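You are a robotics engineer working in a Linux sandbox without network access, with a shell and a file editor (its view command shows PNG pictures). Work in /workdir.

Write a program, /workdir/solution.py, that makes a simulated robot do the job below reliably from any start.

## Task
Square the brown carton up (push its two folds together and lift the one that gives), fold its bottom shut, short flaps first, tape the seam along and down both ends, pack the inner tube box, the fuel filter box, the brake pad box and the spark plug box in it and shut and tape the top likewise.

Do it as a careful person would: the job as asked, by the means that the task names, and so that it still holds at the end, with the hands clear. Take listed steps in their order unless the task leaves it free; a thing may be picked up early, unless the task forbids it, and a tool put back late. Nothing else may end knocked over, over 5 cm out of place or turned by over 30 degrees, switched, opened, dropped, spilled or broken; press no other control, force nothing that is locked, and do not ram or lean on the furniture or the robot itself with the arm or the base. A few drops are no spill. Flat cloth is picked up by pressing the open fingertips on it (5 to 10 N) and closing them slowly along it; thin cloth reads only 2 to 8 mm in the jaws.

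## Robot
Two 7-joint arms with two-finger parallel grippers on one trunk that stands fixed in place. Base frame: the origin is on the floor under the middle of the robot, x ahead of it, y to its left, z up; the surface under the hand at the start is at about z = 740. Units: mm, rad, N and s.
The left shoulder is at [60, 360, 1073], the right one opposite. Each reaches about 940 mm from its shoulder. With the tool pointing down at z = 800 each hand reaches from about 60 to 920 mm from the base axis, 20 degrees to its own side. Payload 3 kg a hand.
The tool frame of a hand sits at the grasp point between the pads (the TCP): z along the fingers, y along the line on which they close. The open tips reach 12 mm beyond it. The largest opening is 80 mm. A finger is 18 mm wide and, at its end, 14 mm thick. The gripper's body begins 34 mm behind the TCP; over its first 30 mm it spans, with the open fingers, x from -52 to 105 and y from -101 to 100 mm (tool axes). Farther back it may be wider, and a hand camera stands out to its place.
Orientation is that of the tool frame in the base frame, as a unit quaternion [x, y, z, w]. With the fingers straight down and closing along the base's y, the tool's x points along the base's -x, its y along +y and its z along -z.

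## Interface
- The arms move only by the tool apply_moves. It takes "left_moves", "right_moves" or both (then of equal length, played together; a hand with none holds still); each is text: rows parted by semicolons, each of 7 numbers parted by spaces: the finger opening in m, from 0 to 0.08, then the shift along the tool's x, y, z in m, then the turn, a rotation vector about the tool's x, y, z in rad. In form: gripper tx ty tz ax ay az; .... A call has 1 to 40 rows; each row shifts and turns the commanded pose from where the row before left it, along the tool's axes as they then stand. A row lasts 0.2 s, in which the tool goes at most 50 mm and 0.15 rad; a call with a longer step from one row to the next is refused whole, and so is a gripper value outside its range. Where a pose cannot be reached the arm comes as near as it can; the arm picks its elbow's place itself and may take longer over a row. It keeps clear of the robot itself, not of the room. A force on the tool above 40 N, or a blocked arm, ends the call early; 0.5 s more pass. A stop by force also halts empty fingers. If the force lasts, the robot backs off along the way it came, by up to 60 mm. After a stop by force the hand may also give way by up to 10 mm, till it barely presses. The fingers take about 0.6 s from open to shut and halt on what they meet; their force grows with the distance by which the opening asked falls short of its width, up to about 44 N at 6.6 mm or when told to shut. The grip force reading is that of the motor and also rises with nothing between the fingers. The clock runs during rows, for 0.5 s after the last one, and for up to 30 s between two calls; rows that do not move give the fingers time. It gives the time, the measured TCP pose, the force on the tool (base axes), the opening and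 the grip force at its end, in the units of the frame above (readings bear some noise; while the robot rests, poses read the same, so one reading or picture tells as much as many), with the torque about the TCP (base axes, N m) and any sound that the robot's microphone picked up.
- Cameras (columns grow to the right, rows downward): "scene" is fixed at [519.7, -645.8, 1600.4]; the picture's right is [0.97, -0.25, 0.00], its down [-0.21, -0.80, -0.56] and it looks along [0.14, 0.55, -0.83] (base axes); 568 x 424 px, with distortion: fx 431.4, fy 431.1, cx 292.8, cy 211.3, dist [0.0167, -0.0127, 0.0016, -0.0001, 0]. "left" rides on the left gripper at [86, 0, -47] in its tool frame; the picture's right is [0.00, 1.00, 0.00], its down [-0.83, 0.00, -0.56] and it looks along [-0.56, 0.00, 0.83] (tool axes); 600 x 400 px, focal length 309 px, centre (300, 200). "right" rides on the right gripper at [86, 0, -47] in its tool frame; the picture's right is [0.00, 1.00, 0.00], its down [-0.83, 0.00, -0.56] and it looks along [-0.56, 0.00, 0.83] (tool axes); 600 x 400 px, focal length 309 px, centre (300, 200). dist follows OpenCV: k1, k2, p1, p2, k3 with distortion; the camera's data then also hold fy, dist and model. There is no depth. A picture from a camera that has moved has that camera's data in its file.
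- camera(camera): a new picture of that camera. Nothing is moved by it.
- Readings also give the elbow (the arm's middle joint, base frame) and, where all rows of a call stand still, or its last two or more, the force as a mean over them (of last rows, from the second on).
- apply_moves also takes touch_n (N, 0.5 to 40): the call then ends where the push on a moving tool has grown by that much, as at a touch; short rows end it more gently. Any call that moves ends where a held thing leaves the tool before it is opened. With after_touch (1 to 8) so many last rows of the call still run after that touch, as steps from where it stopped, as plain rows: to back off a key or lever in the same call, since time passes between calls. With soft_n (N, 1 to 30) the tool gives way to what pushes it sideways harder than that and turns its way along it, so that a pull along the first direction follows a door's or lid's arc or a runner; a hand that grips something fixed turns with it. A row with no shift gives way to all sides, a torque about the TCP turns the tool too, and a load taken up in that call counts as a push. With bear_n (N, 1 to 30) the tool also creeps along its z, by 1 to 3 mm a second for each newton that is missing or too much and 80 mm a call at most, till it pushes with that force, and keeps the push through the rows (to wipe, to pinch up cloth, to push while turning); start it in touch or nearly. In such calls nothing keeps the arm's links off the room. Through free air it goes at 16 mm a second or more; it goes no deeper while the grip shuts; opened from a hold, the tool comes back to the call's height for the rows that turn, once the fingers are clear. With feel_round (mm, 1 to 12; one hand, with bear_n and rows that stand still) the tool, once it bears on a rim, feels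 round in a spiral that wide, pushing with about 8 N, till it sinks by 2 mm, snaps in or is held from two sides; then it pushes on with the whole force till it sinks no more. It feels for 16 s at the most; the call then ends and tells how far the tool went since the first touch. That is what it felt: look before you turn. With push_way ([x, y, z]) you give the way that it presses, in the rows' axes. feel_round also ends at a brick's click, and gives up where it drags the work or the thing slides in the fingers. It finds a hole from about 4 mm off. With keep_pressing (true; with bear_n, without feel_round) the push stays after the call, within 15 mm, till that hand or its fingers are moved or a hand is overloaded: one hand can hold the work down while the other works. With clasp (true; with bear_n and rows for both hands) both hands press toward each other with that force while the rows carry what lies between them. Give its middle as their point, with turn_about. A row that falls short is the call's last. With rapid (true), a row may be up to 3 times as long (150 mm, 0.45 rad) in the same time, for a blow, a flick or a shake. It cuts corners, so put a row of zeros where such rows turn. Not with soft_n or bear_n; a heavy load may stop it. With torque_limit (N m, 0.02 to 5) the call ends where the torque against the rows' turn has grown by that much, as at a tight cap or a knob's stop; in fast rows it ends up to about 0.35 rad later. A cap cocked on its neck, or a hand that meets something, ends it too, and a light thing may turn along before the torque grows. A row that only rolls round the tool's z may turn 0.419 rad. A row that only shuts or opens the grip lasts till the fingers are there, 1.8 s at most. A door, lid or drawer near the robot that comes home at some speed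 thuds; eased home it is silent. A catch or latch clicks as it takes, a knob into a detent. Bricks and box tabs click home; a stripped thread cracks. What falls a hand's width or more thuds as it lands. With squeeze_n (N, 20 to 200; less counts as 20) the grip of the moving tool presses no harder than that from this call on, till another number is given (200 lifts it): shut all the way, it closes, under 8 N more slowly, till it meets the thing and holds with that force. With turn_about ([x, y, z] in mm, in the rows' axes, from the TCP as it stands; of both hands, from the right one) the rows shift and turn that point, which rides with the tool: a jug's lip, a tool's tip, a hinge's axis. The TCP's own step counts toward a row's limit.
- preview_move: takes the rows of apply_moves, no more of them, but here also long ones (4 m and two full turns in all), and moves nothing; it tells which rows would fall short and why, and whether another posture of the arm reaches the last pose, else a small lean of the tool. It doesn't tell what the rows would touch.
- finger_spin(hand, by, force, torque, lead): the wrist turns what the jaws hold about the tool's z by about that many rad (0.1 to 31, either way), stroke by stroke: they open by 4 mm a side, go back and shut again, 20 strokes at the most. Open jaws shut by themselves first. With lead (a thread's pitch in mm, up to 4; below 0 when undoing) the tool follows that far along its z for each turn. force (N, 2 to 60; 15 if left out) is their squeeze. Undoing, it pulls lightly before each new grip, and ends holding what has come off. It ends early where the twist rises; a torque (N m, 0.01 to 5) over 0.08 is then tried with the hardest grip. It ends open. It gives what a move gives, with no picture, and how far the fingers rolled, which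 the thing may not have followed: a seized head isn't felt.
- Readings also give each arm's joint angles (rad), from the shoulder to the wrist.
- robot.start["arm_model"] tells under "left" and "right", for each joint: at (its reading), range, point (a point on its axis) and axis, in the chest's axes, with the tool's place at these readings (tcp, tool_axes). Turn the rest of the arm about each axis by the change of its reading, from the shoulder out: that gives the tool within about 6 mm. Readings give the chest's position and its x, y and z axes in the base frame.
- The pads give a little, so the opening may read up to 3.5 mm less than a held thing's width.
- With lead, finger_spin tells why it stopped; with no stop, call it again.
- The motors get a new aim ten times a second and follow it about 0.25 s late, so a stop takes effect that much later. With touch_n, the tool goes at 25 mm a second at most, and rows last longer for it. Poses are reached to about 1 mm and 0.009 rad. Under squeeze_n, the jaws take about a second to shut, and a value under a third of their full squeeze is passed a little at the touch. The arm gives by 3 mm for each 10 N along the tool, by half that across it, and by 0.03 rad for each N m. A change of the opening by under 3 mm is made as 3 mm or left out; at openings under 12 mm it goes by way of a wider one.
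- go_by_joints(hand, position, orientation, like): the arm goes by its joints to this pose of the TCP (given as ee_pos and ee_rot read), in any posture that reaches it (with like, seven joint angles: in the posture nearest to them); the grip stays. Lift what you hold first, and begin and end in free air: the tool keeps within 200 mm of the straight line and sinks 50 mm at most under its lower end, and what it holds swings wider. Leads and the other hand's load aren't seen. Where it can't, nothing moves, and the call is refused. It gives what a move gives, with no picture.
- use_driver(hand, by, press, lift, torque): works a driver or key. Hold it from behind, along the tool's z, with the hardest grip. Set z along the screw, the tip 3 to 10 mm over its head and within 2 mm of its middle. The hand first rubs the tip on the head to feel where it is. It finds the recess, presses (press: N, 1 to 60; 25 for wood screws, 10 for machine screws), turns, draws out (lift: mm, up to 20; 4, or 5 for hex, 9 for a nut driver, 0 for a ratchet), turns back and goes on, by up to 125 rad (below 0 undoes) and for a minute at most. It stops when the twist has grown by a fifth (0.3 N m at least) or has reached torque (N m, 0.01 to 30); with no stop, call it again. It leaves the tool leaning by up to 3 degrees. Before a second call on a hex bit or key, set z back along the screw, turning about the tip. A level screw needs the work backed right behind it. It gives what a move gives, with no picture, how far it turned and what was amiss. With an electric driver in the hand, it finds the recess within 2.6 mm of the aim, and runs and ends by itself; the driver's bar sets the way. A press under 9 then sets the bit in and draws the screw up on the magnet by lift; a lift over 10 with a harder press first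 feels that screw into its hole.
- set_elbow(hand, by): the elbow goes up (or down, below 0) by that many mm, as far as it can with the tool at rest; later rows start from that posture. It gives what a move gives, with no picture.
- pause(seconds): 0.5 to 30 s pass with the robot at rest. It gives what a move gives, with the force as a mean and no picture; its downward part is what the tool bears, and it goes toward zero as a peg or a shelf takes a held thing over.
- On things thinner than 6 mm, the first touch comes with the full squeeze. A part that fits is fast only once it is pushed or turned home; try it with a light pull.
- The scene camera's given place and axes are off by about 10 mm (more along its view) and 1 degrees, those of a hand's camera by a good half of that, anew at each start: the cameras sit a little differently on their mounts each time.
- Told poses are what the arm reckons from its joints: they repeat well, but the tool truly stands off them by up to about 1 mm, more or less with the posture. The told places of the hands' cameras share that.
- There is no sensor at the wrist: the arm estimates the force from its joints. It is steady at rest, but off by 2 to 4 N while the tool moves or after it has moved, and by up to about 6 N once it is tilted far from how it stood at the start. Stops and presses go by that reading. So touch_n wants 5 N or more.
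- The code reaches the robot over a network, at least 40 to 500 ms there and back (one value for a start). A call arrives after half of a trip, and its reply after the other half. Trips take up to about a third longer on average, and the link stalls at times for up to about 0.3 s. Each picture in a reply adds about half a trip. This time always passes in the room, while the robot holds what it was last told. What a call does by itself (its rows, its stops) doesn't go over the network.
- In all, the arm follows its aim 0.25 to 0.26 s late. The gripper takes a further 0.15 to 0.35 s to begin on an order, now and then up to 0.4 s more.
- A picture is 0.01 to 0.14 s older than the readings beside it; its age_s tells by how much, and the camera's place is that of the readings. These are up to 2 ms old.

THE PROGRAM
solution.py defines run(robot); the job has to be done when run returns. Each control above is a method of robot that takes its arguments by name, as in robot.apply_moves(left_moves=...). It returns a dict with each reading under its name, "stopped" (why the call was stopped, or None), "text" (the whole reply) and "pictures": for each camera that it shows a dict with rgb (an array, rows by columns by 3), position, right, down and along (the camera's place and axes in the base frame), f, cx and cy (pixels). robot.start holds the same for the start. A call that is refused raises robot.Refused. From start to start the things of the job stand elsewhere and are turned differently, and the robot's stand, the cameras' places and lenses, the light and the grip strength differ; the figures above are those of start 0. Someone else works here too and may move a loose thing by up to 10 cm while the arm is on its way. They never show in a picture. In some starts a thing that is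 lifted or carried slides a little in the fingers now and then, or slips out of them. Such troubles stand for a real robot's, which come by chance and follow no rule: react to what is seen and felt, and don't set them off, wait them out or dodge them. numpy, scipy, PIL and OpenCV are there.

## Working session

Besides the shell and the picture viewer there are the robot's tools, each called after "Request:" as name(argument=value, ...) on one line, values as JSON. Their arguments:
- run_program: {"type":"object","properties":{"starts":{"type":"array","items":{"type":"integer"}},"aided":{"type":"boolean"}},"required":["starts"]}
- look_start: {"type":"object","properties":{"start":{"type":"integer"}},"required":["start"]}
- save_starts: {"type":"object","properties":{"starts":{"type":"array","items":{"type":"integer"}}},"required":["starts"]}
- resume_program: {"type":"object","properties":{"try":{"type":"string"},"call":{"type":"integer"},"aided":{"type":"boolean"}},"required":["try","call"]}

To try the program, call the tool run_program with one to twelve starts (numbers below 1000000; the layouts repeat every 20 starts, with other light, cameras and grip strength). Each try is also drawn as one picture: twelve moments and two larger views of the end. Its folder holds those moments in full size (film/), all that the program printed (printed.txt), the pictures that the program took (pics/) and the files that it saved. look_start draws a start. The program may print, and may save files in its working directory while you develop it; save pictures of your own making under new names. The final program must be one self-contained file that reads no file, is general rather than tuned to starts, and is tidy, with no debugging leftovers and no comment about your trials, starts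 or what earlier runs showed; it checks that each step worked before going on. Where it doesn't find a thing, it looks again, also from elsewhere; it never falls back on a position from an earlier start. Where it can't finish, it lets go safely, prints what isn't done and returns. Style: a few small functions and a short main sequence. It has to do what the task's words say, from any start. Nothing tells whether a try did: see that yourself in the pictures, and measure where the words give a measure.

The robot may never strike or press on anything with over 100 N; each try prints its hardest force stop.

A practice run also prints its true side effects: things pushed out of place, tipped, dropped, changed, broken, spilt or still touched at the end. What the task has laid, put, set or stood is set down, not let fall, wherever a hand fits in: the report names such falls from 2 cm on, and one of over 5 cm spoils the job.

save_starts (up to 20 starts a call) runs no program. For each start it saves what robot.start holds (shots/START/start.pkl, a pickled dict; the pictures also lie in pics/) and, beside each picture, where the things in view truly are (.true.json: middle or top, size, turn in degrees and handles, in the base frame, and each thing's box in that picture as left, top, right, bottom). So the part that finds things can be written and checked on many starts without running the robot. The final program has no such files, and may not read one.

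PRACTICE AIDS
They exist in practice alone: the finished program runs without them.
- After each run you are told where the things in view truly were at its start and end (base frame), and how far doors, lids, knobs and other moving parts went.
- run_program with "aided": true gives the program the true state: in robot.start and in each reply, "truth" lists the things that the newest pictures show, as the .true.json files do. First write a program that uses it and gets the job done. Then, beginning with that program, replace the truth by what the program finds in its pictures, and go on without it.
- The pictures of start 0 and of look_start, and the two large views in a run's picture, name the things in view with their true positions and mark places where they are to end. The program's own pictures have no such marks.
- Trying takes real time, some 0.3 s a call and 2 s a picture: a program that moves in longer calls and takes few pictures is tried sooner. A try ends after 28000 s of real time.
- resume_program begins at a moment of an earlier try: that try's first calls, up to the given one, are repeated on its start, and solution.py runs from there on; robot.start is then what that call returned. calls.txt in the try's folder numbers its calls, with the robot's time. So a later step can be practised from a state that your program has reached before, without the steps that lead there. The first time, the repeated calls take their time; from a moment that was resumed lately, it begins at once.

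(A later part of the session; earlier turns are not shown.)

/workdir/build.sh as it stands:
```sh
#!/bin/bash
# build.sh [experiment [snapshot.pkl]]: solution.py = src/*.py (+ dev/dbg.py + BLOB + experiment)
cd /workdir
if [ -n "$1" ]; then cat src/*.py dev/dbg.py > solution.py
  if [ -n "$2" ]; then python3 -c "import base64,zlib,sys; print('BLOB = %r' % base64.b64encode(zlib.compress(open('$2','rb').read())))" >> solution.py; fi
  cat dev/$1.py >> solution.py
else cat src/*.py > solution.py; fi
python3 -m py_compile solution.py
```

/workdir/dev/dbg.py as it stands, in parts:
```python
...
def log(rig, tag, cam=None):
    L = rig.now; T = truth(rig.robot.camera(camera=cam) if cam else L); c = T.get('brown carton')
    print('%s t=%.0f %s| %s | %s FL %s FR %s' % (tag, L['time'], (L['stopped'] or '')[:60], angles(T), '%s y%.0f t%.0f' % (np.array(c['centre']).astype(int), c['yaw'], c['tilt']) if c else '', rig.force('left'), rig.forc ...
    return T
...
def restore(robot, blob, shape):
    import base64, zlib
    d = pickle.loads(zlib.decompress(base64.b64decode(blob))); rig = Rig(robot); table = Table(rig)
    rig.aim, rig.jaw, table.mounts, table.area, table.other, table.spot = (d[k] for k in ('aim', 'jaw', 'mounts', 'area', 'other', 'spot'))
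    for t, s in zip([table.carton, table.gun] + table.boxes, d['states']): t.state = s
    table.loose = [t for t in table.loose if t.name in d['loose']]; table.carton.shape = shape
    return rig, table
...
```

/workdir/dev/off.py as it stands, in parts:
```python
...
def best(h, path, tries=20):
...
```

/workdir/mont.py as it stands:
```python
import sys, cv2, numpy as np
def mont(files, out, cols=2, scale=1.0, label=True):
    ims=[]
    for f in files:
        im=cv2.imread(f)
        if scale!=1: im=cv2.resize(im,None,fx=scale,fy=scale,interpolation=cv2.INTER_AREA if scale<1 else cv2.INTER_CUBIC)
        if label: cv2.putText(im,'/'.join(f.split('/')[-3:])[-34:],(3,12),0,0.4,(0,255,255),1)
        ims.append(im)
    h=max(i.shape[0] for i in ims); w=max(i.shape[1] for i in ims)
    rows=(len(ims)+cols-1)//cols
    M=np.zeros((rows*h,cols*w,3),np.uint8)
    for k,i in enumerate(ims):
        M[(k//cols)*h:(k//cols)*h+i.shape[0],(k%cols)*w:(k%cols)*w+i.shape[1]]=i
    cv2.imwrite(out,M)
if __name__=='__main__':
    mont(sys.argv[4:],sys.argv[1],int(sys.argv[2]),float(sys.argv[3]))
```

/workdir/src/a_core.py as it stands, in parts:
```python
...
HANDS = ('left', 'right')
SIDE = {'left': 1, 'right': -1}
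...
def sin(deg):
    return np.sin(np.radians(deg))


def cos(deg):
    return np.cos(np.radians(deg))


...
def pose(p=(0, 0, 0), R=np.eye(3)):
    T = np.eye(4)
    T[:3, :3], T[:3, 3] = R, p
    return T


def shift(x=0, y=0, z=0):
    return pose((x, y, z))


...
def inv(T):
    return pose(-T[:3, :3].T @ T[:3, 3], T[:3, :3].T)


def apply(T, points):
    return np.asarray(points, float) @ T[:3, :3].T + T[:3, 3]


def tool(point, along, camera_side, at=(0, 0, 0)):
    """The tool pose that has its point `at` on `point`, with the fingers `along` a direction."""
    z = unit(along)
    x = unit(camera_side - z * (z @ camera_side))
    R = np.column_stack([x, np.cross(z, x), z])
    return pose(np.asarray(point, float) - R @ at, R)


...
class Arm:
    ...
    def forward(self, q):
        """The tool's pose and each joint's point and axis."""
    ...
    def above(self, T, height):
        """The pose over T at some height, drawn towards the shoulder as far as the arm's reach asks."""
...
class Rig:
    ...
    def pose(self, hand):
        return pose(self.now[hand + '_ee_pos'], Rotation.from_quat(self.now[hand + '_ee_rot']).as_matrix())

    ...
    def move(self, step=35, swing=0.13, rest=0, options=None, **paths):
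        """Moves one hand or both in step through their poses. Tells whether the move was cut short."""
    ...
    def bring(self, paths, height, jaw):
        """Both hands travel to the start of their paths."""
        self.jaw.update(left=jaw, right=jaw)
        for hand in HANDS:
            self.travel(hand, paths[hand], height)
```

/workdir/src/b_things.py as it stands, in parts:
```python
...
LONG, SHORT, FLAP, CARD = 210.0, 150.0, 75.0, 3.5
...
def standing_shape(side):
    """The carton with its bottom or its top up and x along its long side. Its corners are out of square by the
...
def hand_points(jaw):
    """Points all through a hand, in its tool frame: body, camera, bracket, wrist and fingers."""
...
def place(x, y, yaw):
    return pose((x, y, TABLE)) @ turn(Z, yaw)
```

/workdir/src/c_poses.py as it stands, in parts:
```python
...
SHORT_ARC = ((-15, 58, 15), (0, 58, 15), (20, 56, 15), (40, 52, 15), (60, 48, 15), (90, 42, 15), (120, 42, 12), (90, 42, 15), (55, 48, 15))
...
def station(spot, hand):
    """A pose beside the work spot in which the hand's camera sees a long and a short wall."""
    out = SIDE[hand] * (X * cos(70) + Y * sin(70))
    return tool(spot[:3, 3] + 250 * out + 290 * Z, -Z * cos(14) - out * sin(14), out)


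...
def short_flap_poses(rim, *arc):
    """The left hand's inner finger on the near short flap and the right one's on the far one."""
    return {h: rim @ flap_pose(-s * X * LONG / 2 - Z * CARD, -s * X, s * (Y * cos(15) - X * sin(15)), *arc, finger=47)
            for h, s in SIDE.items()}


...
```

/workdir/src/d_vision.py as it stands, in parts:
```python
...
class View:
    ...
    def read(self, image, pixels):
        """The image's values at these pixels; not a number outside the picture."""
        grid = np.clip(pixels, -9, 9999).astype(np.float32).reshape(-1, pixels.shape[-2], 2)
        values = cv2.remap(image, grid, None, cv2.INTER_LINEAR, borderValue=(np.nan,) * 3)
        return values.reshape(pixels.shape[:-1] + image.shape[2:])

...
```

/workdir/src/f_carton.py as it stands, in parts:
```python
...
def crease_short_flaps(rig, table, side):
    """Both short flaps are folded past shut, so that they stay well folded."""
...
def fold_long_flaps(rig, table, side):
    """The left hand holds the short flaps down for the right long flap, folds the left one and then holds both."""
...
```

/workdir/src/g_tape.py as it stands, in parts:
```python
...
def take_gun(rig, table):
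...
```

```bash
cd /workdir && cat dev/dbg.py dev/e18.py; cat last.sh; ls runs | tail -5
```

```text
# ---------------------------------------------------------------- dev only
import pickle
np.set_printoptions(precision=1, suppress=True, linewidth=200)
def truth(r): return {t['name'].replace('brown carton ', ''): t for t in r.get('truth', [])}
def angles(T): return ' '.join('%s=%.0f' % (''.join(w[0] for w in n.split()), t['now']) for n, t in sorted(T.items()) if 'now' in t and abs(t['now']) > 1.5 and n not in ('back wall', 'right wall'))
def heard(rig): return ' '.join(l for l in rig.now['text'].split('\n') if 'heard' in l)
def log(rig, tag, cam=None):
    L = rig.now; T = truth(rig.robot.camera(camera=cam) if cam else L); c = T.get('brown carton')
    print('%s t=%.0f %s| %s | %s FL %s FR %s' % (tag, L['time'], (L['stopped'] or '')[:60], angles(T), '%s y%.0f t%.0f' % (np.array(c['centre']).astype(int), c['yaw'], c['tilt']) if c else '', rig.force('left'), rig.force('right')), heard(rig))
    return T
class Counted:
    def __init__(s, robot): s.r, s.n, s.start, s.Refused, s.T = robot, 0, robot.start, robot.Refused, {}
    def __getattr__(s, k):
        def call(**a):
            try: out = getattr(s.r, k)(**a)
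            except s.Refused as why: print('   #%d refused %s: %s' % (s.n, k, str(why)[:110])); raise
            s.n += 1
            if k == 'camera': s.T.update(truth(out))
            else:
                odd = [l for l in out['text'].split('\n') if 'heard' in l or not (':' in l[:24] and l.split(':')[0].split('_')[0].split()[0] in ('time', 'left', 'right', 'chest')) and l.strip() and not l.startswith(('truth', '[{'))]
                odd = [l for l in odd if not any(w in l for w in ('pressed toward', 'crept', 'mean over'))]
                if odd and not getattr(s, 'quiet', 0): print('   #%d t=%.0f %s' % (s.n, out['time'], ' / '.join(odd)[:170]))
            return out
        return call
_rig_init = Rig.__init__
def _init(self, robot): _rig_init(self, Counted(robot))
Rig.__init__ = _init
def true_of(T, thing):
    if thing.name != 'carton':
        t = T.get(thing.name) or T.get('blue ' + thing.name); return t and np.r_[t['centre'][:2], t['yaw'], t['centre'][2] - TABLE, t['tilt']]
    a, b = T.get('left wall'), T.get('right wall')
    if not (a and b): return None
    return np.r_[(np.array(a['centre'][:2]) + b['centre'][:2]) / 2, T['brown carton']['yaw'] if 'brown carton' in T else np.nan]
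_track = Table.track
def track(self, thing, views):
    b = thing.state.copy(); ok = _track(self, thing, views); R = self.rig.robot
    print('  #%d t=%.0f see %s %s %.2f was %s is %s true %s %s' % (R.n, self.rig.now['time'], thing.name.split()[0], ok, agreement(thing, views), b[:3], thing.state, true_of(R.T, thing), angles(R.T) if thing is self.carton else '')); R.T = {}
    return ok
Table.track = track
def snapshot(rig, table, tag):
    pickle.dump(dict(aim=rig.aim, jaw=rig.jaw, mounts=table.mounts, area=table.area, other=table.other, spot=table.spot, states=[t.state for t in [table.carton, table.gun] + table.boxes], loose=[t.name for t in table.loose]), open('snap_%d.pkl' % rig.robot.n, 'wb'))
    print('== %s done at call %d t=%.0f' % (tag, rig.robot.n, rig.now['time']))
def restore(robot, blob, shape):
    import base64, zlib
    d = pickle.loads(zlib.decompress(base64.b64decode(blob))); rig = Rig(robot); table = Table(rig)
    rig.aim, rig.jaw, table.mounts, table.area, table.other, table.spot = (d[k] for k in ('aim', 'jaw', 'mounts', 'area', 'other', 'spot'))
    for t, s in zip([table.carton, table.gun] + table.boxes, d['states']): t.state = s
    table.loose = [t for t in table.loose if t.name in d['loose']]; table.carton.shape = shape
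    return rig, table
def _wrap(name):
    f = globals().get(name)
    def g(rig, table, *a):
        out = f(rig, table, *a); snapshot(rig, table, name + ' ' + ' '.join(str(getattr(x, 'name', x)) for x in a[:1] if not isinstance(x, np.ndarray))); return out
    if f: globals()[name] = g
for _n in ('drag', 'square_up', 'flip', 'crease_short_flaps', 'fold_long_flaps', 'take_gun', 'put_gun_back', 'tape_seam', 'spread_flaps', 'pack_box'): _wrap(_n)
def run(robot):
    rig = Rig(robot); table = Table(rig)
    try:
        table.survey(); square_up(rig, table); print(table.spot[:2, 3])
        flip(rig, table, 'stand', table.spot, standing_shape('bottom'), 0, 0, 0, 0)
        crease_short_flaps(rig, table, 'bottom'); fold_long_flaps(rig, table, 'bottom'); take_gun(rig, table)
    except Trouble as why: print('TROUBLE', why)
    log(rig, 'end', 'scene')
#!/bin/bash
R=$(ls -d /workdir/runs/* | tail -1); echo $R; cut -c1-${W:-260} $R/printed.txt
060_start36
060_start37
060_start38
060_start39
061_start38
```

```bash
cd /workdir && ./last.sh; tail -8 runs/061_start38/calls.txt | cut -c1-700; cat dev/t4.py dev/off.py; cat dev/e14.py
```

```text
/workdir/runs/061_start38
  #13 t=18 see carton True 0.73 was [ 582.2 -347.3  -18.1] is [ 583.2 -348.2  -18. ] true [ 591.5 -318.  -108. ] lw=2
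  #19 t=27 see carton True 0.72 was [ 537.2 -332.3  -18.1] is [ 541.2 -333.2  -17.7] true [ 549.5 -303.  -108. ] lw=2
== drag  done at call 19 t=27
  #23 t=32 see carton True 0.75 was [ 541.2 -333.2  -17.7] is [ 539.8 -335.2  -17.7] true [ 549.5 -303.  -108. ] lw=2
  #35 t=63 see carton True 0.89 was [ 500.  -241.2    0. ] is [ 499.5 -244.9   -1.2   24. ] true None lw=66
== square_up  done at call 35 t=63
[ 500.  -241.2]
  #51 t=106 see carton True 0.94 was [ 500.  -241.2   20. ] is [ 501.4 -242.    22.     4.6    0.2   -1.3   -1.1] true [ 501.5 -241.  -159. ] lw=87
== flip stand done at call 51 t=106
TROUBLE a pose is out of reach
end t=110 | lw=87 | [ 477 -168  871] y-159 t90 FL [ 0.4 -0.3  0.4] FR [ 2.  -1.9 -0.7] 
46 94.8 s apply_moves
47 98.9 s go_by_joints
48 99.8 s apply_moves
49 106.1 s apply_moves
50 106.2 s camera
51 106.5 s camera
52 109.5 s apply_moves
53 109.7 s camera
__name__ = 'x'; exec(open('/workdir/dev/t1.py').read())
import os
class FakeRig:
    def __init__(s, pics): s.pics = list(pics); s.robot = s; s.arm = ARM
    def move(s, *a, **k): pass
    def camera(s, camera): return {'pictures': {camera: s.pics.pop(0)}}
    def joints(s, h): return Q0[h]
def tables():
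    out = {}
    for f in sorted(glob.glob('/workdir/runs/0[56][50]_*/survey.pkl')):
        n = int(f.split('start')[1][:2]) - 20; c = '/workdir/dev/table%d.pkl' % n
        t = Table(FakeRig(pickle.load(open(f, 'rb'))['pics']))
        if os.path.exists(c):
            st, t.area, t.other = pickle.load(open(c, 'rb'))
            for th, s in zip([t.carton] + t.loose, st): th.state = s
        else:
            t.survey(); pickle.dump(([th.state for th in [t.carton] + t.loose], t.area, t.other), open(c, 'wb'))
        out[n] = t
    return out
def sketch(t, extra=(), scale=1.4):
    im = np.zeros((*GRID.shape[:2], 3), np.uint8); im[t.area] = (70, 60, 20)
    def pts(P, col):
        c = np.clip(np.round((P[:, :2] - GRID[0, 0, :2]) / CELL).astype(int), 0, np.array(t.area.shape) - 1); im[tuple(c.T)] = col
    pts(t.other, (255, 255, 255)); im[footprint(t.carton.parts())] = (60, 100, 140)
    for P, col in extra: pts(P, col)
    for th, col in zip(t.loose, ((0, 128, 255), (255, 80, 0), (0, 200, 0), (0, 0, 255), (0, 255, 255))): im[footprint(th.parts())] = col
    return cv2.resize(im[::-1, ::-1][20:190, 30:270], None, fx=scale, fy=scale, interpolation=cv2.INTER_NEAREST)
import glob, pickle, time
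for f in sorted(glob.glob('/workdir/src/*.py')): exec(open(f).read())
np.set_printoptions(precision=2, suppress=True, linewidth=220)
def start(n): return pickle.load(open(f'/workdir/shots/{n}/start.pkl', 'rb'))
S0 = start(0); ARM = {h: Arm(S0, h) for h in HANDS}
Q0 = {h: np.array(S0[h + '_joint angles']) for h in HANDS}
def best(h, path, tries=20):
    arm = ARM[h]; rng = np.random.default_rng(0); found = []; b = (-9, None, None)
    for seed in rng.uniform([-1.2, -0.3, -1.2, 1, -2, 0.2, -3.6], [1.2, 1.2, 1.2, 2.8, 2, 2.5, 2], (tries, 7)):
        q = arm.solve(path[0], seed)
        if q is not None and all(np.abs(q - o).max() > 0.25 for o in found):
            found.append(q); e, q1 = arm.follow(q, path[1:])
            if e > b[0]: b = (e, q, q1)
    return b
HELD = shift(-42, -17, -2) @ tool((0, 0, 0), -Z, -X)
def gun_pose(F, x, z, psi):
    return F @ shift(x, 0, z) @ turn(Y, -psi) @ pose(R=np.column_stack([-Z, X, -Y])) @ shift(-141.5, 48, 0) @ HELD
def run(robot):
    rig = Rig(robot)
    F = pose((538.3, -215, 852.5)) @ turn(Z, 1)
    def both(z, lean=25): return F @ shift(-80, 0, 3.5 + z) @ turn(Y, -lean) @ tool((0, 0, 0), -Z, -X, at=(9, 0, 12))
    def side(z, x=20): return F @ shift(z=z) @ flap_pose(np.array([x, 75, 0]), Y, -X, 90, 17, 42)
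    rig.aim['left'] = shift(z=-5) @ rig.aim['left']; rig.jaw['left'] = 80
    gun = pose((673, -565, 769)) @ turn(Z, 20)
    rig.jaw['right'] = 60
    rig.travel('right', [shift(z=60) @ gun @ HELD, gun @ HELD], TABLE + 280)
    rig.move(right=shift(z=40) @ gun @ HELD); rig.move(step=15, right=gun @ HELD); robot.camera(camera='right')
    rig.grip(200, right=0); print(rig.width('right'), rig.now['right_grasp_force'])
    rig.move(step=15, right=shift(z=80) @ gun @ HELD); log(rig, 'lifted', 'right')
    way = [gun_pose(F, 150, -58, 4), gun_pose(F, 120, 15, 4), gun_pose(F, -120, 15, 2), gun_pose(F, -120, -50, 52), gun_pose(F, -125, -50, 38)]
    rig.travel('right', [shift(y=-100) @ way[0]] + way, TABLE + 300)
    rig.move(right=[shift(y=-100) @ way[0], way[0]]); T = log(rig, 'gun at start', 'right')
    def G(x, z, psi, tag='', step=8, cam=None):
        rig.move(step=step, right=gun_pose(F, x, z, psi)); T = truth(rig.now); g = T.get('blue tape gun'); s = ''
        if g:
            N = rig.pose('right') @ inv(HELD); h = apply(inv(N), g['handles'][0]) - apply(inv(N), g['centre'])
            tw = np.degrees(np.arctan2(-h[1], -h[0]) - np.arctan2(18.3, 92.9))
            s = 'twist %.1f' % tw
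        print(tag, '%d %d %d' % (x, z, psi), s, rig.force('right'), [l for l in rig.now['text'].split('\n') if 'heard' in l], ' '.join('%s=%.0f' % (''.join(w[0] for w in n.split()), t['now']) for n, t in sorted(T.items()) if 'top flap' in n))
    robot.camera(camera='scene')
    for x, z in ((124, -58), (119, -58), (116.5, -58), (116.5, -40), (116.5, -20), (116.5, -4), (116, 4), (112, 9), (105, 11), (80, 11), (50, 11)): G(x, z, 3, 'far')
    rig.move(left=[shift(z=40) @ rig.aim['left'], shift(y=120, z=60) @ rig.aim['left']]); log(rig, 'left off', 'scene')
    rig.move(left=[shift(y=60, z=50) @ side(0), side(15)]); rig.move(step=5, left=side(-8)); log(rig, 'side')
    for x in (0, -50, -92): G(x, 11, 2, 'top', 12)
    G(-102, 14, 2, 'end'); G(-102, 16, 25, 'lean'); G(-104, 15, 52, 'lean')
    for x, z in ((-115, 13), (-123, 7), (-128, 0), (-128, -14), (-123, -16), (-120, -18), (-119, -25), (-119, -40), (-119, -58)): G(x, z, 52, 'round')
    for psi in (46, 40): G(-119, -58, psi, 'cut')
    for x in (-135, -170): G(x, -58, 40, 'away')
    G(-170, 30, 40, 'up')
    rig.move(left=shift(y=60, z=90) @ rig.aim['left'])
    rig.move(right=shift(y=-200, z=30) @ rig.aim['right']); robot.pause(seconds=3); log(rig, 'free', 'scene')
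    peek(rig, 'left', apply(F, (190, 120, 90)), apply(F, (108, 0, -30)), TABLE + 300)
    peek(rig, 'left', apply(F, (-220, 100, 90)), apply(F, (-108, 0, -30)), TABLE + 300)
```

```bash
cd /workdir && cat > dev/e19.py <<'EOF'
def run(robot):
    rig, table = restore(robot, BLOB, standing_shape('bottom'))
    print({k: v for k, v in rig.now.items() if 'joint' in k or 'ee_' in k})
    try:
        crease_short_flaps(rig, table, 'bottom'); fold_long_flaps(rig, table, 'bottom'); take_gun(rig, table)
    except Trouble as why: print('TROUBLE', why, rig.now['text'][:1500])
    log(rig, 'end', 'scene')
EOF
./build.sh e19 runs/061_start38/snap_51.pkl
```

```text
(no output)
```

Request:
resume_program(try="061_start38", call=49, aided=true)

```text
start 38: the program ran to its end; ended at 109 s after 2 calls; force stops 0; side effects: none; picture: runs/062_start38/film.png
truly, at the start (base frame, mm): brown carton middle [615.0, -247.0, 742.0], turned -108.0 degrees; inner tube box middle [657.0, -48.0, 762.0], turned 0.0 degrees; brown carton inside top [568.0, -231.0, 818.0], turned -108.0 degrees; fuel filter box middle [575.0, 87.0, 760.0], turned -90.0 degrees; brake pad box middle [457.0, 29.0, 751.0], turned -13.0 degrees; spark plug box middle [536.0, -63.0, 753.0], turned -166.0 degrees; brown carton back bottom flap middle [479.0, -360.0, 751.0], turned to 0.0 degrees (shut 90.0, open 0.0); brown carton back wall middle [568.0, -389.0, 751.0], turned to 178.0 degrees (shut 90.0, open 0.0); brown carton right bottom flap middle [473.0, -390.0, 744.0], turned to -0.0 degrees (shut 90.0, open 0.0); brown carton back top flap middle [657.0, -418.0, 751.0], turned to 0.0 degrees (shut 90.0, open 0.0); brown carton front bottom flap middle [526.0, -217.0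, 742.0], turned to 0.0 degrees (shut 90.0, open 0.0); brown carton left bottom flap middle [539.0, -190.0, 748.0], turned to 0.0 degrees (shut 90.0, open 0.0); brown carton left wall middle [624.0, -218.0, 748.0], turned to 2.0 degrees (shut 90.0, open 0.0); blue tape gun middle [602.0, -592.0, 769.0], turned -2.0 degrees; brown carton front top flap middle [704.0, -276.0, 742.0], turned to 0.0 degrees (shut 90.0, open 0.0); brown carton left top flap middle [710.0, -246.0, 748.0], turned to 0.0 degrees (shut 90.0, open 0.0)
truly, at the end (base frame, mm): brown carton middle [477.0, -168.0, 871.0], turned -159.0 degrees; inner tube box middle [657.0, -48.0, 762.0], turned 0.0 degrees; fuel filter box middle [575.0, 87.0, 760.0], turned -90.0 degrees; brake pad box middle [457.0, 29.0, 751.0], turned -13.0 degrees; spark plug box middle [536.0, -63.0, 753.0], turned -166.0 degrees; brown carton right bottom flap middle [402.0, -280.0, 961.0], turned to 0.0 degrees (shut 90.0, open 0.0); brown carton back bottom flap middle [526.0, -314.0, 965.0], turned to 0.0 degrees (shut 90.0, open 0.0); brown carton front bottom flap middle [477.0, -168.0, 965.0], turned to 0.0 degrees (shut 90.0, open 0.0); brown carton right wall middle [402.0, -280.0, 871.0], turned to 87.0 degrees (shut 90.0, open 0.0); brown carton back wall middle [526.0, -314.0, 871.0], turned to 93.0 degrees (shut 90.0, open 0.0); brown carton left bottom flap middle [601.0, -202.0, 961.0], turned to 0.0 degrees (shut 90.0, open 0.0); brown carton right top flap middle [402.0, -280.0, 782.0], turned to 0.0 degrees (shut 90.0, open 0.0); brown carton left wall middle [601.0, -202.0, 871.0], turned to 87.0 degrees (shut 90.0, open 0.0); brown carton back top flap middle [526.0, -314.0, 778.0], turned to -0.4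 degrees (shut 90.0, open 0.0); brown carton front top flap middle [477.0, -169.0, 778.0], turned to 0.5 degrees (shut 90.0, open 0.0); blue tape gun middle [602.0, -592.0, 769.0], turned -2.0 degrees
truly, parts that move: brown carton back bottom flap turns from 90 (shut) to 0 (open) degrees: 0 at the start, 0 to 0 on the way, 0 at the end; brown carton back wall turns from 90 (shut) to 0 (open) degrees: 178 at the start, 53.8 to 178 on the way, 93 at the end; brown carton right bottom flap turns from 90 (shut) to 0 (open) degrees: -0 at the start, -0 to -0 on the way, 0 at the end; brown carton back top flap turns from 90 (shut) to 0 (open) degrees: 0 at the start, -0.4 to 0 on the way, -0.4 at the end; brown carton front bottom flap turns from 90 (shut) to 0 (open) degrees: 0 at the start, 0 to 0 on the way, 0 at the end; brown carton left bottom flap turns from 90 (shut) to 0 (open) degrees: 0 at the start, 0 to 0 on the way, 0 at the end; brown carton left wall turns from 90 (shut) to 0 (open) degrees: 2 at the start, 2 to 126.2 on the way, 87 at the end; brown carton front top flap turns from 90 (shut) to 0 (open) degrees: 0 at the start, 0 to 0.5 on the way, 0.5 at the end
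{'left_ee_pos': [585.3, -6.0, 1030.0], 'left_ee_rot': [0.813, 0.569, -0.101, 0.072], 'left_joint angles': [-0.066, 0.358, 0.688, 1.822, 0.019, 0.977, -1.351], 'right_ee_pos': [414.5, -476.5, 1030.4], 'right_ee_rot': [-0.57, 0.812, 0.074, 0.1], 'right_joint angles': [-0.422, -0.476, 0.007, 2.665, 0.3, 0.997, -1.81], "right joints allow a turn about the tool's z of": [4.538, -2.967]}
TROUBLE a pose is out of reach time: 109.0
left_ee_pos: [365.8, -289.8, 1065.8]
left_ee_rot: [0.486, 0.866, 0.081, 0.086]
left_contact_force: [0.6, 1.0, 0.5]
left_ft_torque: [-0.05, 0.06, -0.13]
left_gripper_width: 79.9
left_grasp_force: 0.0
left_joint angles: [0.812, 0.592, 0.527, 1.326, -0.541, 1.312, 0.384]
left_elbow: [192.0, 161.1, 1294.9]
left hand out of reach, approached as far as the arm can: row 10 (row 10: the arm would meet the other arm; short by 39.0 mm and 0.105 rad)
right_ee_pos: [414.2, -476.5, 1030.6]
right_ee_rot: [-0.57, 0.813, 0.073, 0.1]
right_contact_force: [1.1, -2.3, -0.9]
right_ft_torque: [0.34, 0.02, 0.16]
right_gripper_width: 43.9
right_grasp_force: 0.1
right_joint angles: [-0.422, -0.478, 0.007, 2.665, 0.298, 0.998, -1.808]
right_elbow: [-4.8, -330.0, 1392.2]
left joints allow a turn about the tool's z of: [4.189, -1.745]
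chest position: [-0.0, -0.0, 1073.0]
chest axes: [[1.0, -0.0001, -0.0001], [0.0001, 1.0, 0.0], [0.0001, 0.0, 1.0]]
end t=109 | lw=87 | [ 477 -168  871] y-159 t90 FL [0.6 1.  0.5] FR [ 1.1 -2.3 -0.9]
```

```bash
cd /workdir && python3 - <<'EOF'
import re
p='src/a_core.py'; s=open(p).read()
s=s.replace('''        """Both hands travel to the start of their paths."""
        self.jaw.update(left=jaw, right=jaw)
''','''        """Both hands travel to the start of their paths; the right one first makes way for the left one."""
        self.jaw.update(left=jaw, right=jaw)
        if np.linalg.norm((self.aim['right'] - paths['left'][0])[:2, 3]) < 320:
            up = self.arm['right'].above(self.aim['right'], height)
            self.move(48, right=[up, shift(y=-120) @ up])
''')
open(p,'w').write(s)
p='src/c_poses.py'; s=open(p).read()
s=s.replace('''    """A pose beside the work spot in which the hand's camera sees a long and a short wall."""
    out = SIDE[hand] * (X * cos(70) + Y * sin(70))
''','''    """A pose beside the work spot in which the hand's camera sees all of the carton."""
    out = SIDE[hand] * spot[:3, 1]
''')
open(p,'w').write(s)
EOF
sed -i 's/    print({k: v for.*//; s/, rig.now\[.text.\]\[:1500\]//' dev/e19.py
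git status >/dev/null 2>&1 || true
grep -n "def station" -A4 src/c_poses.py
./build.sh e19 runs/061_start38/snap_51.pkl; grep -n "odd = " dev/dbg.py
```

```text
19:def station(spot, hand):
20-    """A pose beside the work spot in which the hand's camera sees all of the carton."""
21-    out = SIDE[hand] * spot[:3, 1]
22-    return tool(spot[:3, 3] + 250 * out + 290 * Z, -Z * cos(14) - out * sin(14), out)
23-
22:                odd = [l for l in out['text'].split('\n') if 'heard' in l or not (':' in l[:24] and l.split(':')[0].split('_')[0].split()[0] in ('time', 'left', 'right', 'chest')) and l.strip() and not l.startswith(('truth', '[{'))]
23:                odd = [l for l in odd if not any(w in l for w in ('pressed toward', 'crept', 'mean over'))]
```

```bash
cd /workdir && sed -i "s/odd = \[l for l in out\['text'\].split('\\\\n') if 'heard' in l or/odd = [l for l in out['text'].split('\\\\n') if 'heard' in l or 'out of reach' in l or/" dev/dbg.py && grep -c "out of reach" dev/dbg.py && ./build.sh e19 runs/061_start38/snap_51.pkl
```

```text
1
```

Request:
resume_program(try="061_start38", call=49, aided=true)

```text
start 38: the program ran to its end; ended at 117 s after 4 calls; force stops 0; side effects: none; picture: runs/063_start38/film.png
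truly, at the start (base frame, mm): brown carton middle [615.0, -247.0, 742.0], turned -108.0 degrees; inner tube box middle [657.0, -48.0, 762.0], turned 0.0 degrees; brown carton inside top [568.0, -231.0, 818.0], turned -108.0 degrees; fuel filter box middle [575.0, 87.0, 760.0], turned -90.0 degrees; brake pad box middle [457.0, 29.0, 751.0], turned -13.0 degrees; spark plug box middle [536.0, -63.0, 753.0], turned -166.0 degrees; brown carton back bottom flap middle [479.0, -360.0, 751.0], turned to 0.0 degrees (shut 90.0, open 0.0); brown carton back wall middle [568.0, -389.0, 751.0], turned to 178.0 degrees (shut 90.0, open 0.0); brown carton right bottom flap middle [473.0, -390.0, 744.0], turned to -0.0 degrees (shut 90.0, open 0.0); brown carton back top flap middle [657.0, -418.0, 751.0], turned to 0.0 degrees (shut 90.0, open 0.0); brown carton front bottom flap middle [526.0, -217.0, 742.0], turned to 0.0 degrees (shut 90.0, open 0.0); brown carton left bottom flap middle [539.0, -190.0, 748.0], turned to 0.0 degrees (shut 90.0, open 0.0); brown carton left wall middle [624.0, -218.0, 748.0], turned to 2.0 degrees (shut 90.0, open 0.0); blue tape gun middle [602.0, -592.0, 769.0], turned -2.0 degrees; brown carton front top flap middle [704.0, -276.0, 742.0], turned to 0.0 degrees (shut 90.0, open 0.0); brown carton left top flap middle [710.0, -246.0, 748.0], turned to 0.0 degrees (shut 90.0, open 0.0)
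truly, at the end (base frame, mm): brown carton middle [477.0, -168.0, 871.0], turned -159.0 degrees; inner tube box middle [657.0, -48.0, 762.0], turned 0.0 degrees; brown carton inside top [505.0, -240.0, 921.0], turned -159.0 degrees; fuel filter box middle [575.0, 87.0, 760.0], turned -90.0 degrees; brake pad box middle [457.0, 29.0, 751.0], turned -13.0 degrees; spark plug box middle [536.0, -63.0, 753.0], turned -166.0 degrees; brown carton right bottom flap middle [402.0, -280.0, 961.0], turned to 0.0 degrees (shut 90.0, open 0.0); brown carton left bottom flap middle [601.0, -202.0, 961.0], turned to 0.0 degrees (shut 90.0, open 0.0); brown carton right wall middle [402.0, -280.0, 871.0], turned to 87.0 degrees (shut 90.0, open 0.0); brown carton back bottom flap middle [526.0, -314.0, 965.0], turned to 0.0 degrees (shut 90.0, open 0.0); brown carton left wall middle [601.0, -202.0, 871.0], turned to 87.0 degrees (shut 90.0, open 0.0); brown carton front bottom flap middle [477.0, -168.0, 965.0], turned to 0.0 degrees (shut 90.0, open 0.0); brown carton back wall middle [526.0, -314.0, 871.0], turned to 93.0 degrees (shut 90.0, open 0.0); brown carton right top flap middle [402.0, -280.0, 782.0], turned to 0.0 degrees (shut 90.0, open 0.0); brown carton left top flap middle [601.0, -202.0, 782.0], turned to 0.0 degrees (shut 90.0, open 0.0); brown carton back top flap middle [526.0, -314.0, 778.0], turned to -0.4 degrees (shut 90.0, open 0.0)
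truly, parts that move: brown carton back bottom flap turns from 90 (shut) to 0 (open) degrees: 0 at the start, 0 to 0 on the way, 0 at the end; brown carton back wall turns from 90 (shut) to 0 (open) degrees: 178 at the start, 93 to 178 on the way, 93 at the end; brown carton right bottom flap turns from 90 (shut) to 0 (open) degrees: -0 at the start, -0 to -0 on the way, 0 at the end; brown carton back top flap turns from 90 (shut) to 0 (open) degrees: 0 at the start, -0.4 to 0 on the way, -0.4 at the end; brown carton front bottom flap turns from 90 (shut) to 0 (open) degrees: 0 at the start, 0 to 0 on the way, 0 at the end; brown carton left bottom flap turns from 90 (shut) to 0 (open) degrees: 0 at the start, 0 to 0 on the way, 0 at the end; brown carton left wall turns from 90 (shut) to 0 (open) degrees: 2 at the start, 2 to 87 on the way, 87 at the end; brown carton front top flap turns from 90 (shut) to 0 (open) degrees: 0 at the start, 0 to 0.5 on the way, 0.5 at the end
TROUBLE a pose is out of reach
end t=116 | lw=87 | [ 477 -168  871] y-159 t90 FL [-0.2 -0.5 -0.9] FR [ 1.5 -2.  -0.4]
```

```bash
cd /workdir && ./last.sh; cat runs/063_start38/calls.txt | tail -5; sed -n 20,26p dev/dbg.py | cut -c1-400; ls runs/063_start38 runs/063_start38/film
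```

```text
/workdir/runs/063_start38
TROUBLE a pose is out of reach
end t=116 | lw=87 | [ 477 -168  871] y-159 t90 FL [-0.2 -0.5 -0.9] FR [ 1.5 -2.  -0.4] 
49 106.1 s apply_moves
50 107.5 s apply_moves
51 110.7 s apply_moves
52 116.5 s apply_moves
53 116.7 s camera
            if k == 'camera': s.T.update(truth(out))
            else:
                odd = [l for l in out['text'].split('\n') if 'heard' in l or 'out of reach' in l or not (':' in l[:24] and l.split(':')[0].split('_')[0].split()[0] in ('time', 'left', 'right', 'chest')) and l.strip() and not l.startswith(('truth', '[{'))]
                odd = [l for l in odd if not any(w in l for w in ('pressed toward', 'crept', 'mean over'))]
                if odd and not getattr(s, 'quiet', 0): print('   #%d t=%.0f %s' % (s.n, out['time'], ' / '.join(odd)[:170]))
            return out
        return call
runs/063_start38:
calls.txt
film
film.png
pics
printed.txt
solution.py

runs/063_start38/film:
00_100s.png
01_100s.png
02_106s.png
03_106s.png
04_106s.png
05_116s.png
06_116s.png
07_117s.png
08_117s.png
09_117s.png
10_117s.png
11_117s.png
```

```bash
cd /workdir && sed -i "s/if odd and not getattr(s, 'quiet', 0): print/if odd: print/" dev/dbg.py && cat > dev/t6.py <<'EOF'
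exec(open('/workdir/dev/off.py').read())
spot = place(500, -241, 20); rim = place(501.4, -242, 22) @ shift(z=187)
arc = [short_flap_poses(rim, *s) for s in SHORT_ARC]
for h in HANDS:
    path = [shift(z=50) @ arc[0][h]] + [a[h] for a in arc]
    print(h, path[0][:3, 3], ARM[h].above(path[0], 327)[:3, 3], best(h, path))
EOF
python3 dev/t6.py; python3 mont.py v/a.png 3 0.7 runs/063_start38/film/02*.png runs/063_start38/film/05*.png runs/063_start38/film/11*.png
```

```text
left [ 341.37 -319.36 1019.33] [ 341.37 -319.36 1067.  ] (np.float64(0.3123817013118114), array([ 0.59,  1.01,  1.18,  1.18, -1.14,  1.59,  0.7 ]), array([ 0.49,  1.07,  1.14,  1.27, -1.19,  1.47,  0.68]))
right [ 661.43 -164.64 1019.33] [ 661.43 -164.64 1067.  ] (np.float64(0.9111170251310156), array([ 0.22,  0.47,  0.13,  1.51, -0.07,  1.43, -1.85]), array([ 0.2 ,  0.35,  0.13,  1.86, -0.06,  1.19, -1.85]))
```

View /workdir/v/a.png

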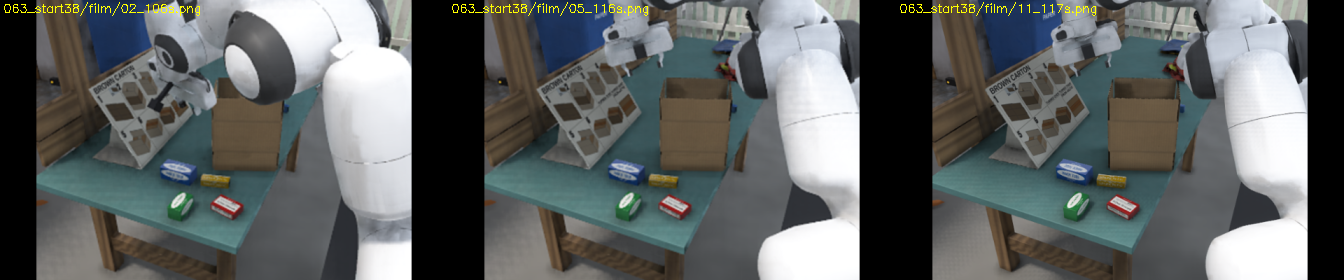

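```bash
cd /workdir && cat >> dev/off.py <<'EOF'
def skeleton(h, q, jaw=80):
    T, P, A = ARM[h].forward(q)
    seg = lambda a, b: np.linspace(a, b, 14)
    return {'upper': (seg(P[1], P[3]), 60), 'fore': (seg(P[3], P[5]), 55), 'wrist': (np.vstack([seg(P[5], apply(T, (0, 0, -210))), seg(apply(T, (0, 0, -240)), apply(T, (0, 0, -105)))]), 48), 'hand': (apply(T, hand_points(jaw)[np.r_[hand_points(jaw)[:, 2] > -105]]), 0)}
def apart(ql, qr):
    L, R = skeleton('left', ql), skeleton('right', qr)
    return sorted((round(cKDTree(a).query(b)[0].min() - ra - rb), na, nb) for na, (a, ra) in L.items() for nb, (b, rb) in R.items())
EOF
cat > dev/t6.py <<'EOF'
exec(open('/workdir/dev/off.py').read())
ql, qr = np.array([0.812,0.592,0.527,1.326,-0.541,1.312,0.384]), np.array([-0.422,-0.478,0.007,2.665,0.298,0.998,-1.808])
print(apart(ql, qr)[:4]); print(ARM['right'].forward(qr)[1], ARM['right'].low, ARM['right'].high)
def sf(rim, h, angle, radius, lean, side, cam):
    s = SIDE[h]; hinge, out = s * X * LONG / 2 - Z * CARD, s * X
    along, face = Z * cos(angle) - out * sin(angle), out * cos(angle) + Z * sin(angle)
    z = -(Z * cos(lean) + out * sin(lean)) * cos(side) - s * Y * sin(side)
    x = cam * s * np.cross(out * cos(lean) - Z * sin(lean), z) * 1
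    T = tool(hinge + radius * along, z, x)
    f = -47 * np.sign(T[:3, 1] @ out); T = T @ shift(0, -f, -5)
    return rim @ pose(face * (CARD + np.abs(face @ T[:3, :3]) @ (9, 7, 7))) @ T
for W in ((490, -248), (545, -205), (600, -153)):
  for hz in (187, 112.5):
    rim = place(*W, 20) @ shift(z=hz)
    for side, lean in ((25, 8), (25, 15)):
      out = []
      for h in HANDS:
        for cam in (1, -1):
            path = [sf(rim, h, a, r, lean, side, cam) for a, r, _ in ((-8, 58, 0),) + SHORT_ARC[1:]]
            e, q, _ = best(h, [shift(z=35) @ path[0]] + path, 12)
            out.append('%s camY%+d %.2f' % (h[0], np.sign((inv(rim) @ path[0])[1, 0]), e))
      print(W, hz, side, lean, out)
EOF
python3 dev/t6.py
```

```text
[(51, 'wrist', 'fore'), (80, 'hand', 'hand'), (80, 'wrist', 'wrist'), (99, 'hand', 'fore')]
[[  59.8  -360.1  1073.  ]
 [  59.8  -360.1  1073.  ]
 [ -72.8  -300.57 1353.6 ]
 [  -5.75 -329.98 1391.54]
 [ 324.41 -476.3  1236.94]
 [ 324.41 -476.3  1236.94]
 [ 406.35 -499.34 1127.7 ]] [-2.86 -1.73 -2.86  0.1  -2.86 -0.58 -3.65] [2.86 1.73 2.86 3.04 2.86 3.12 2.08]
(490, -248) 187 25 8 ['l camY+1 0.65', 'l camY-1 0.34', 'r camY+1 0.08', 'r camY-1 0.08']
(490, -248) 187 25 15 ['l camY+1 0.58', 'l camY-1 0.29', 'r camY+1 0.01', 'r camY-1 0.03']
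(490, -248) 112.5 25 8 ['l camY+1 0.61', 'l camY-1 0.36', 'r camY+1 0.05', 'r camY-1 0.05']
(490, -248) 112.5 25 15 ['l camY+1 0.63', 'l camY-1 0.28', 'r camY+1 -0.05', 'r camY-1 0.00']
(545, -205) 187 25 8 ['l camY+1 0.50', 'l camY-1 0.26', 'r camY+1 0.23', 'r camY-1 0.25']
(545, -205) 187 25 15 ['l camY+1 0.38', 'l camY-1 0.22', 'r camY+1 0.16', 'r camY-1 0.19']
(545, -205) 112.5 25 8 ['l camY+1 0.56', 'l camY-1 0.22', 'r camY+1 0.19', 'r camY-1 0.18']
(545, -205) 112.5 25 15 ['l camY+1 0.45', 'l camY-1 0.17', 'r camY+1 0.14', 'r camY-1 0.13']
(600, -153) 187 25 8 ['l camY+1 0.27', 'l camY-1 0.12', 'r camY+1 0.40', 'r camY-1 0.41']
(600, -153) 187 25 15 ['l camY+1 -0.04', 'l camY-1 -9.00', 'r camY+1 0.33', 'r camY-1 0.33']
(600, -153) 112.5 25 8 ['l camY+1 0.36', 'l camY-1 0.08', 'r camY+1 0.36', 'r camY-1 0.35']
(600, -153) 112.5 25 15 ['l camY+1 0.15', 'l camY-1 0.00', 'r camY+1 0.32', 'r camY-1 0.31']
```

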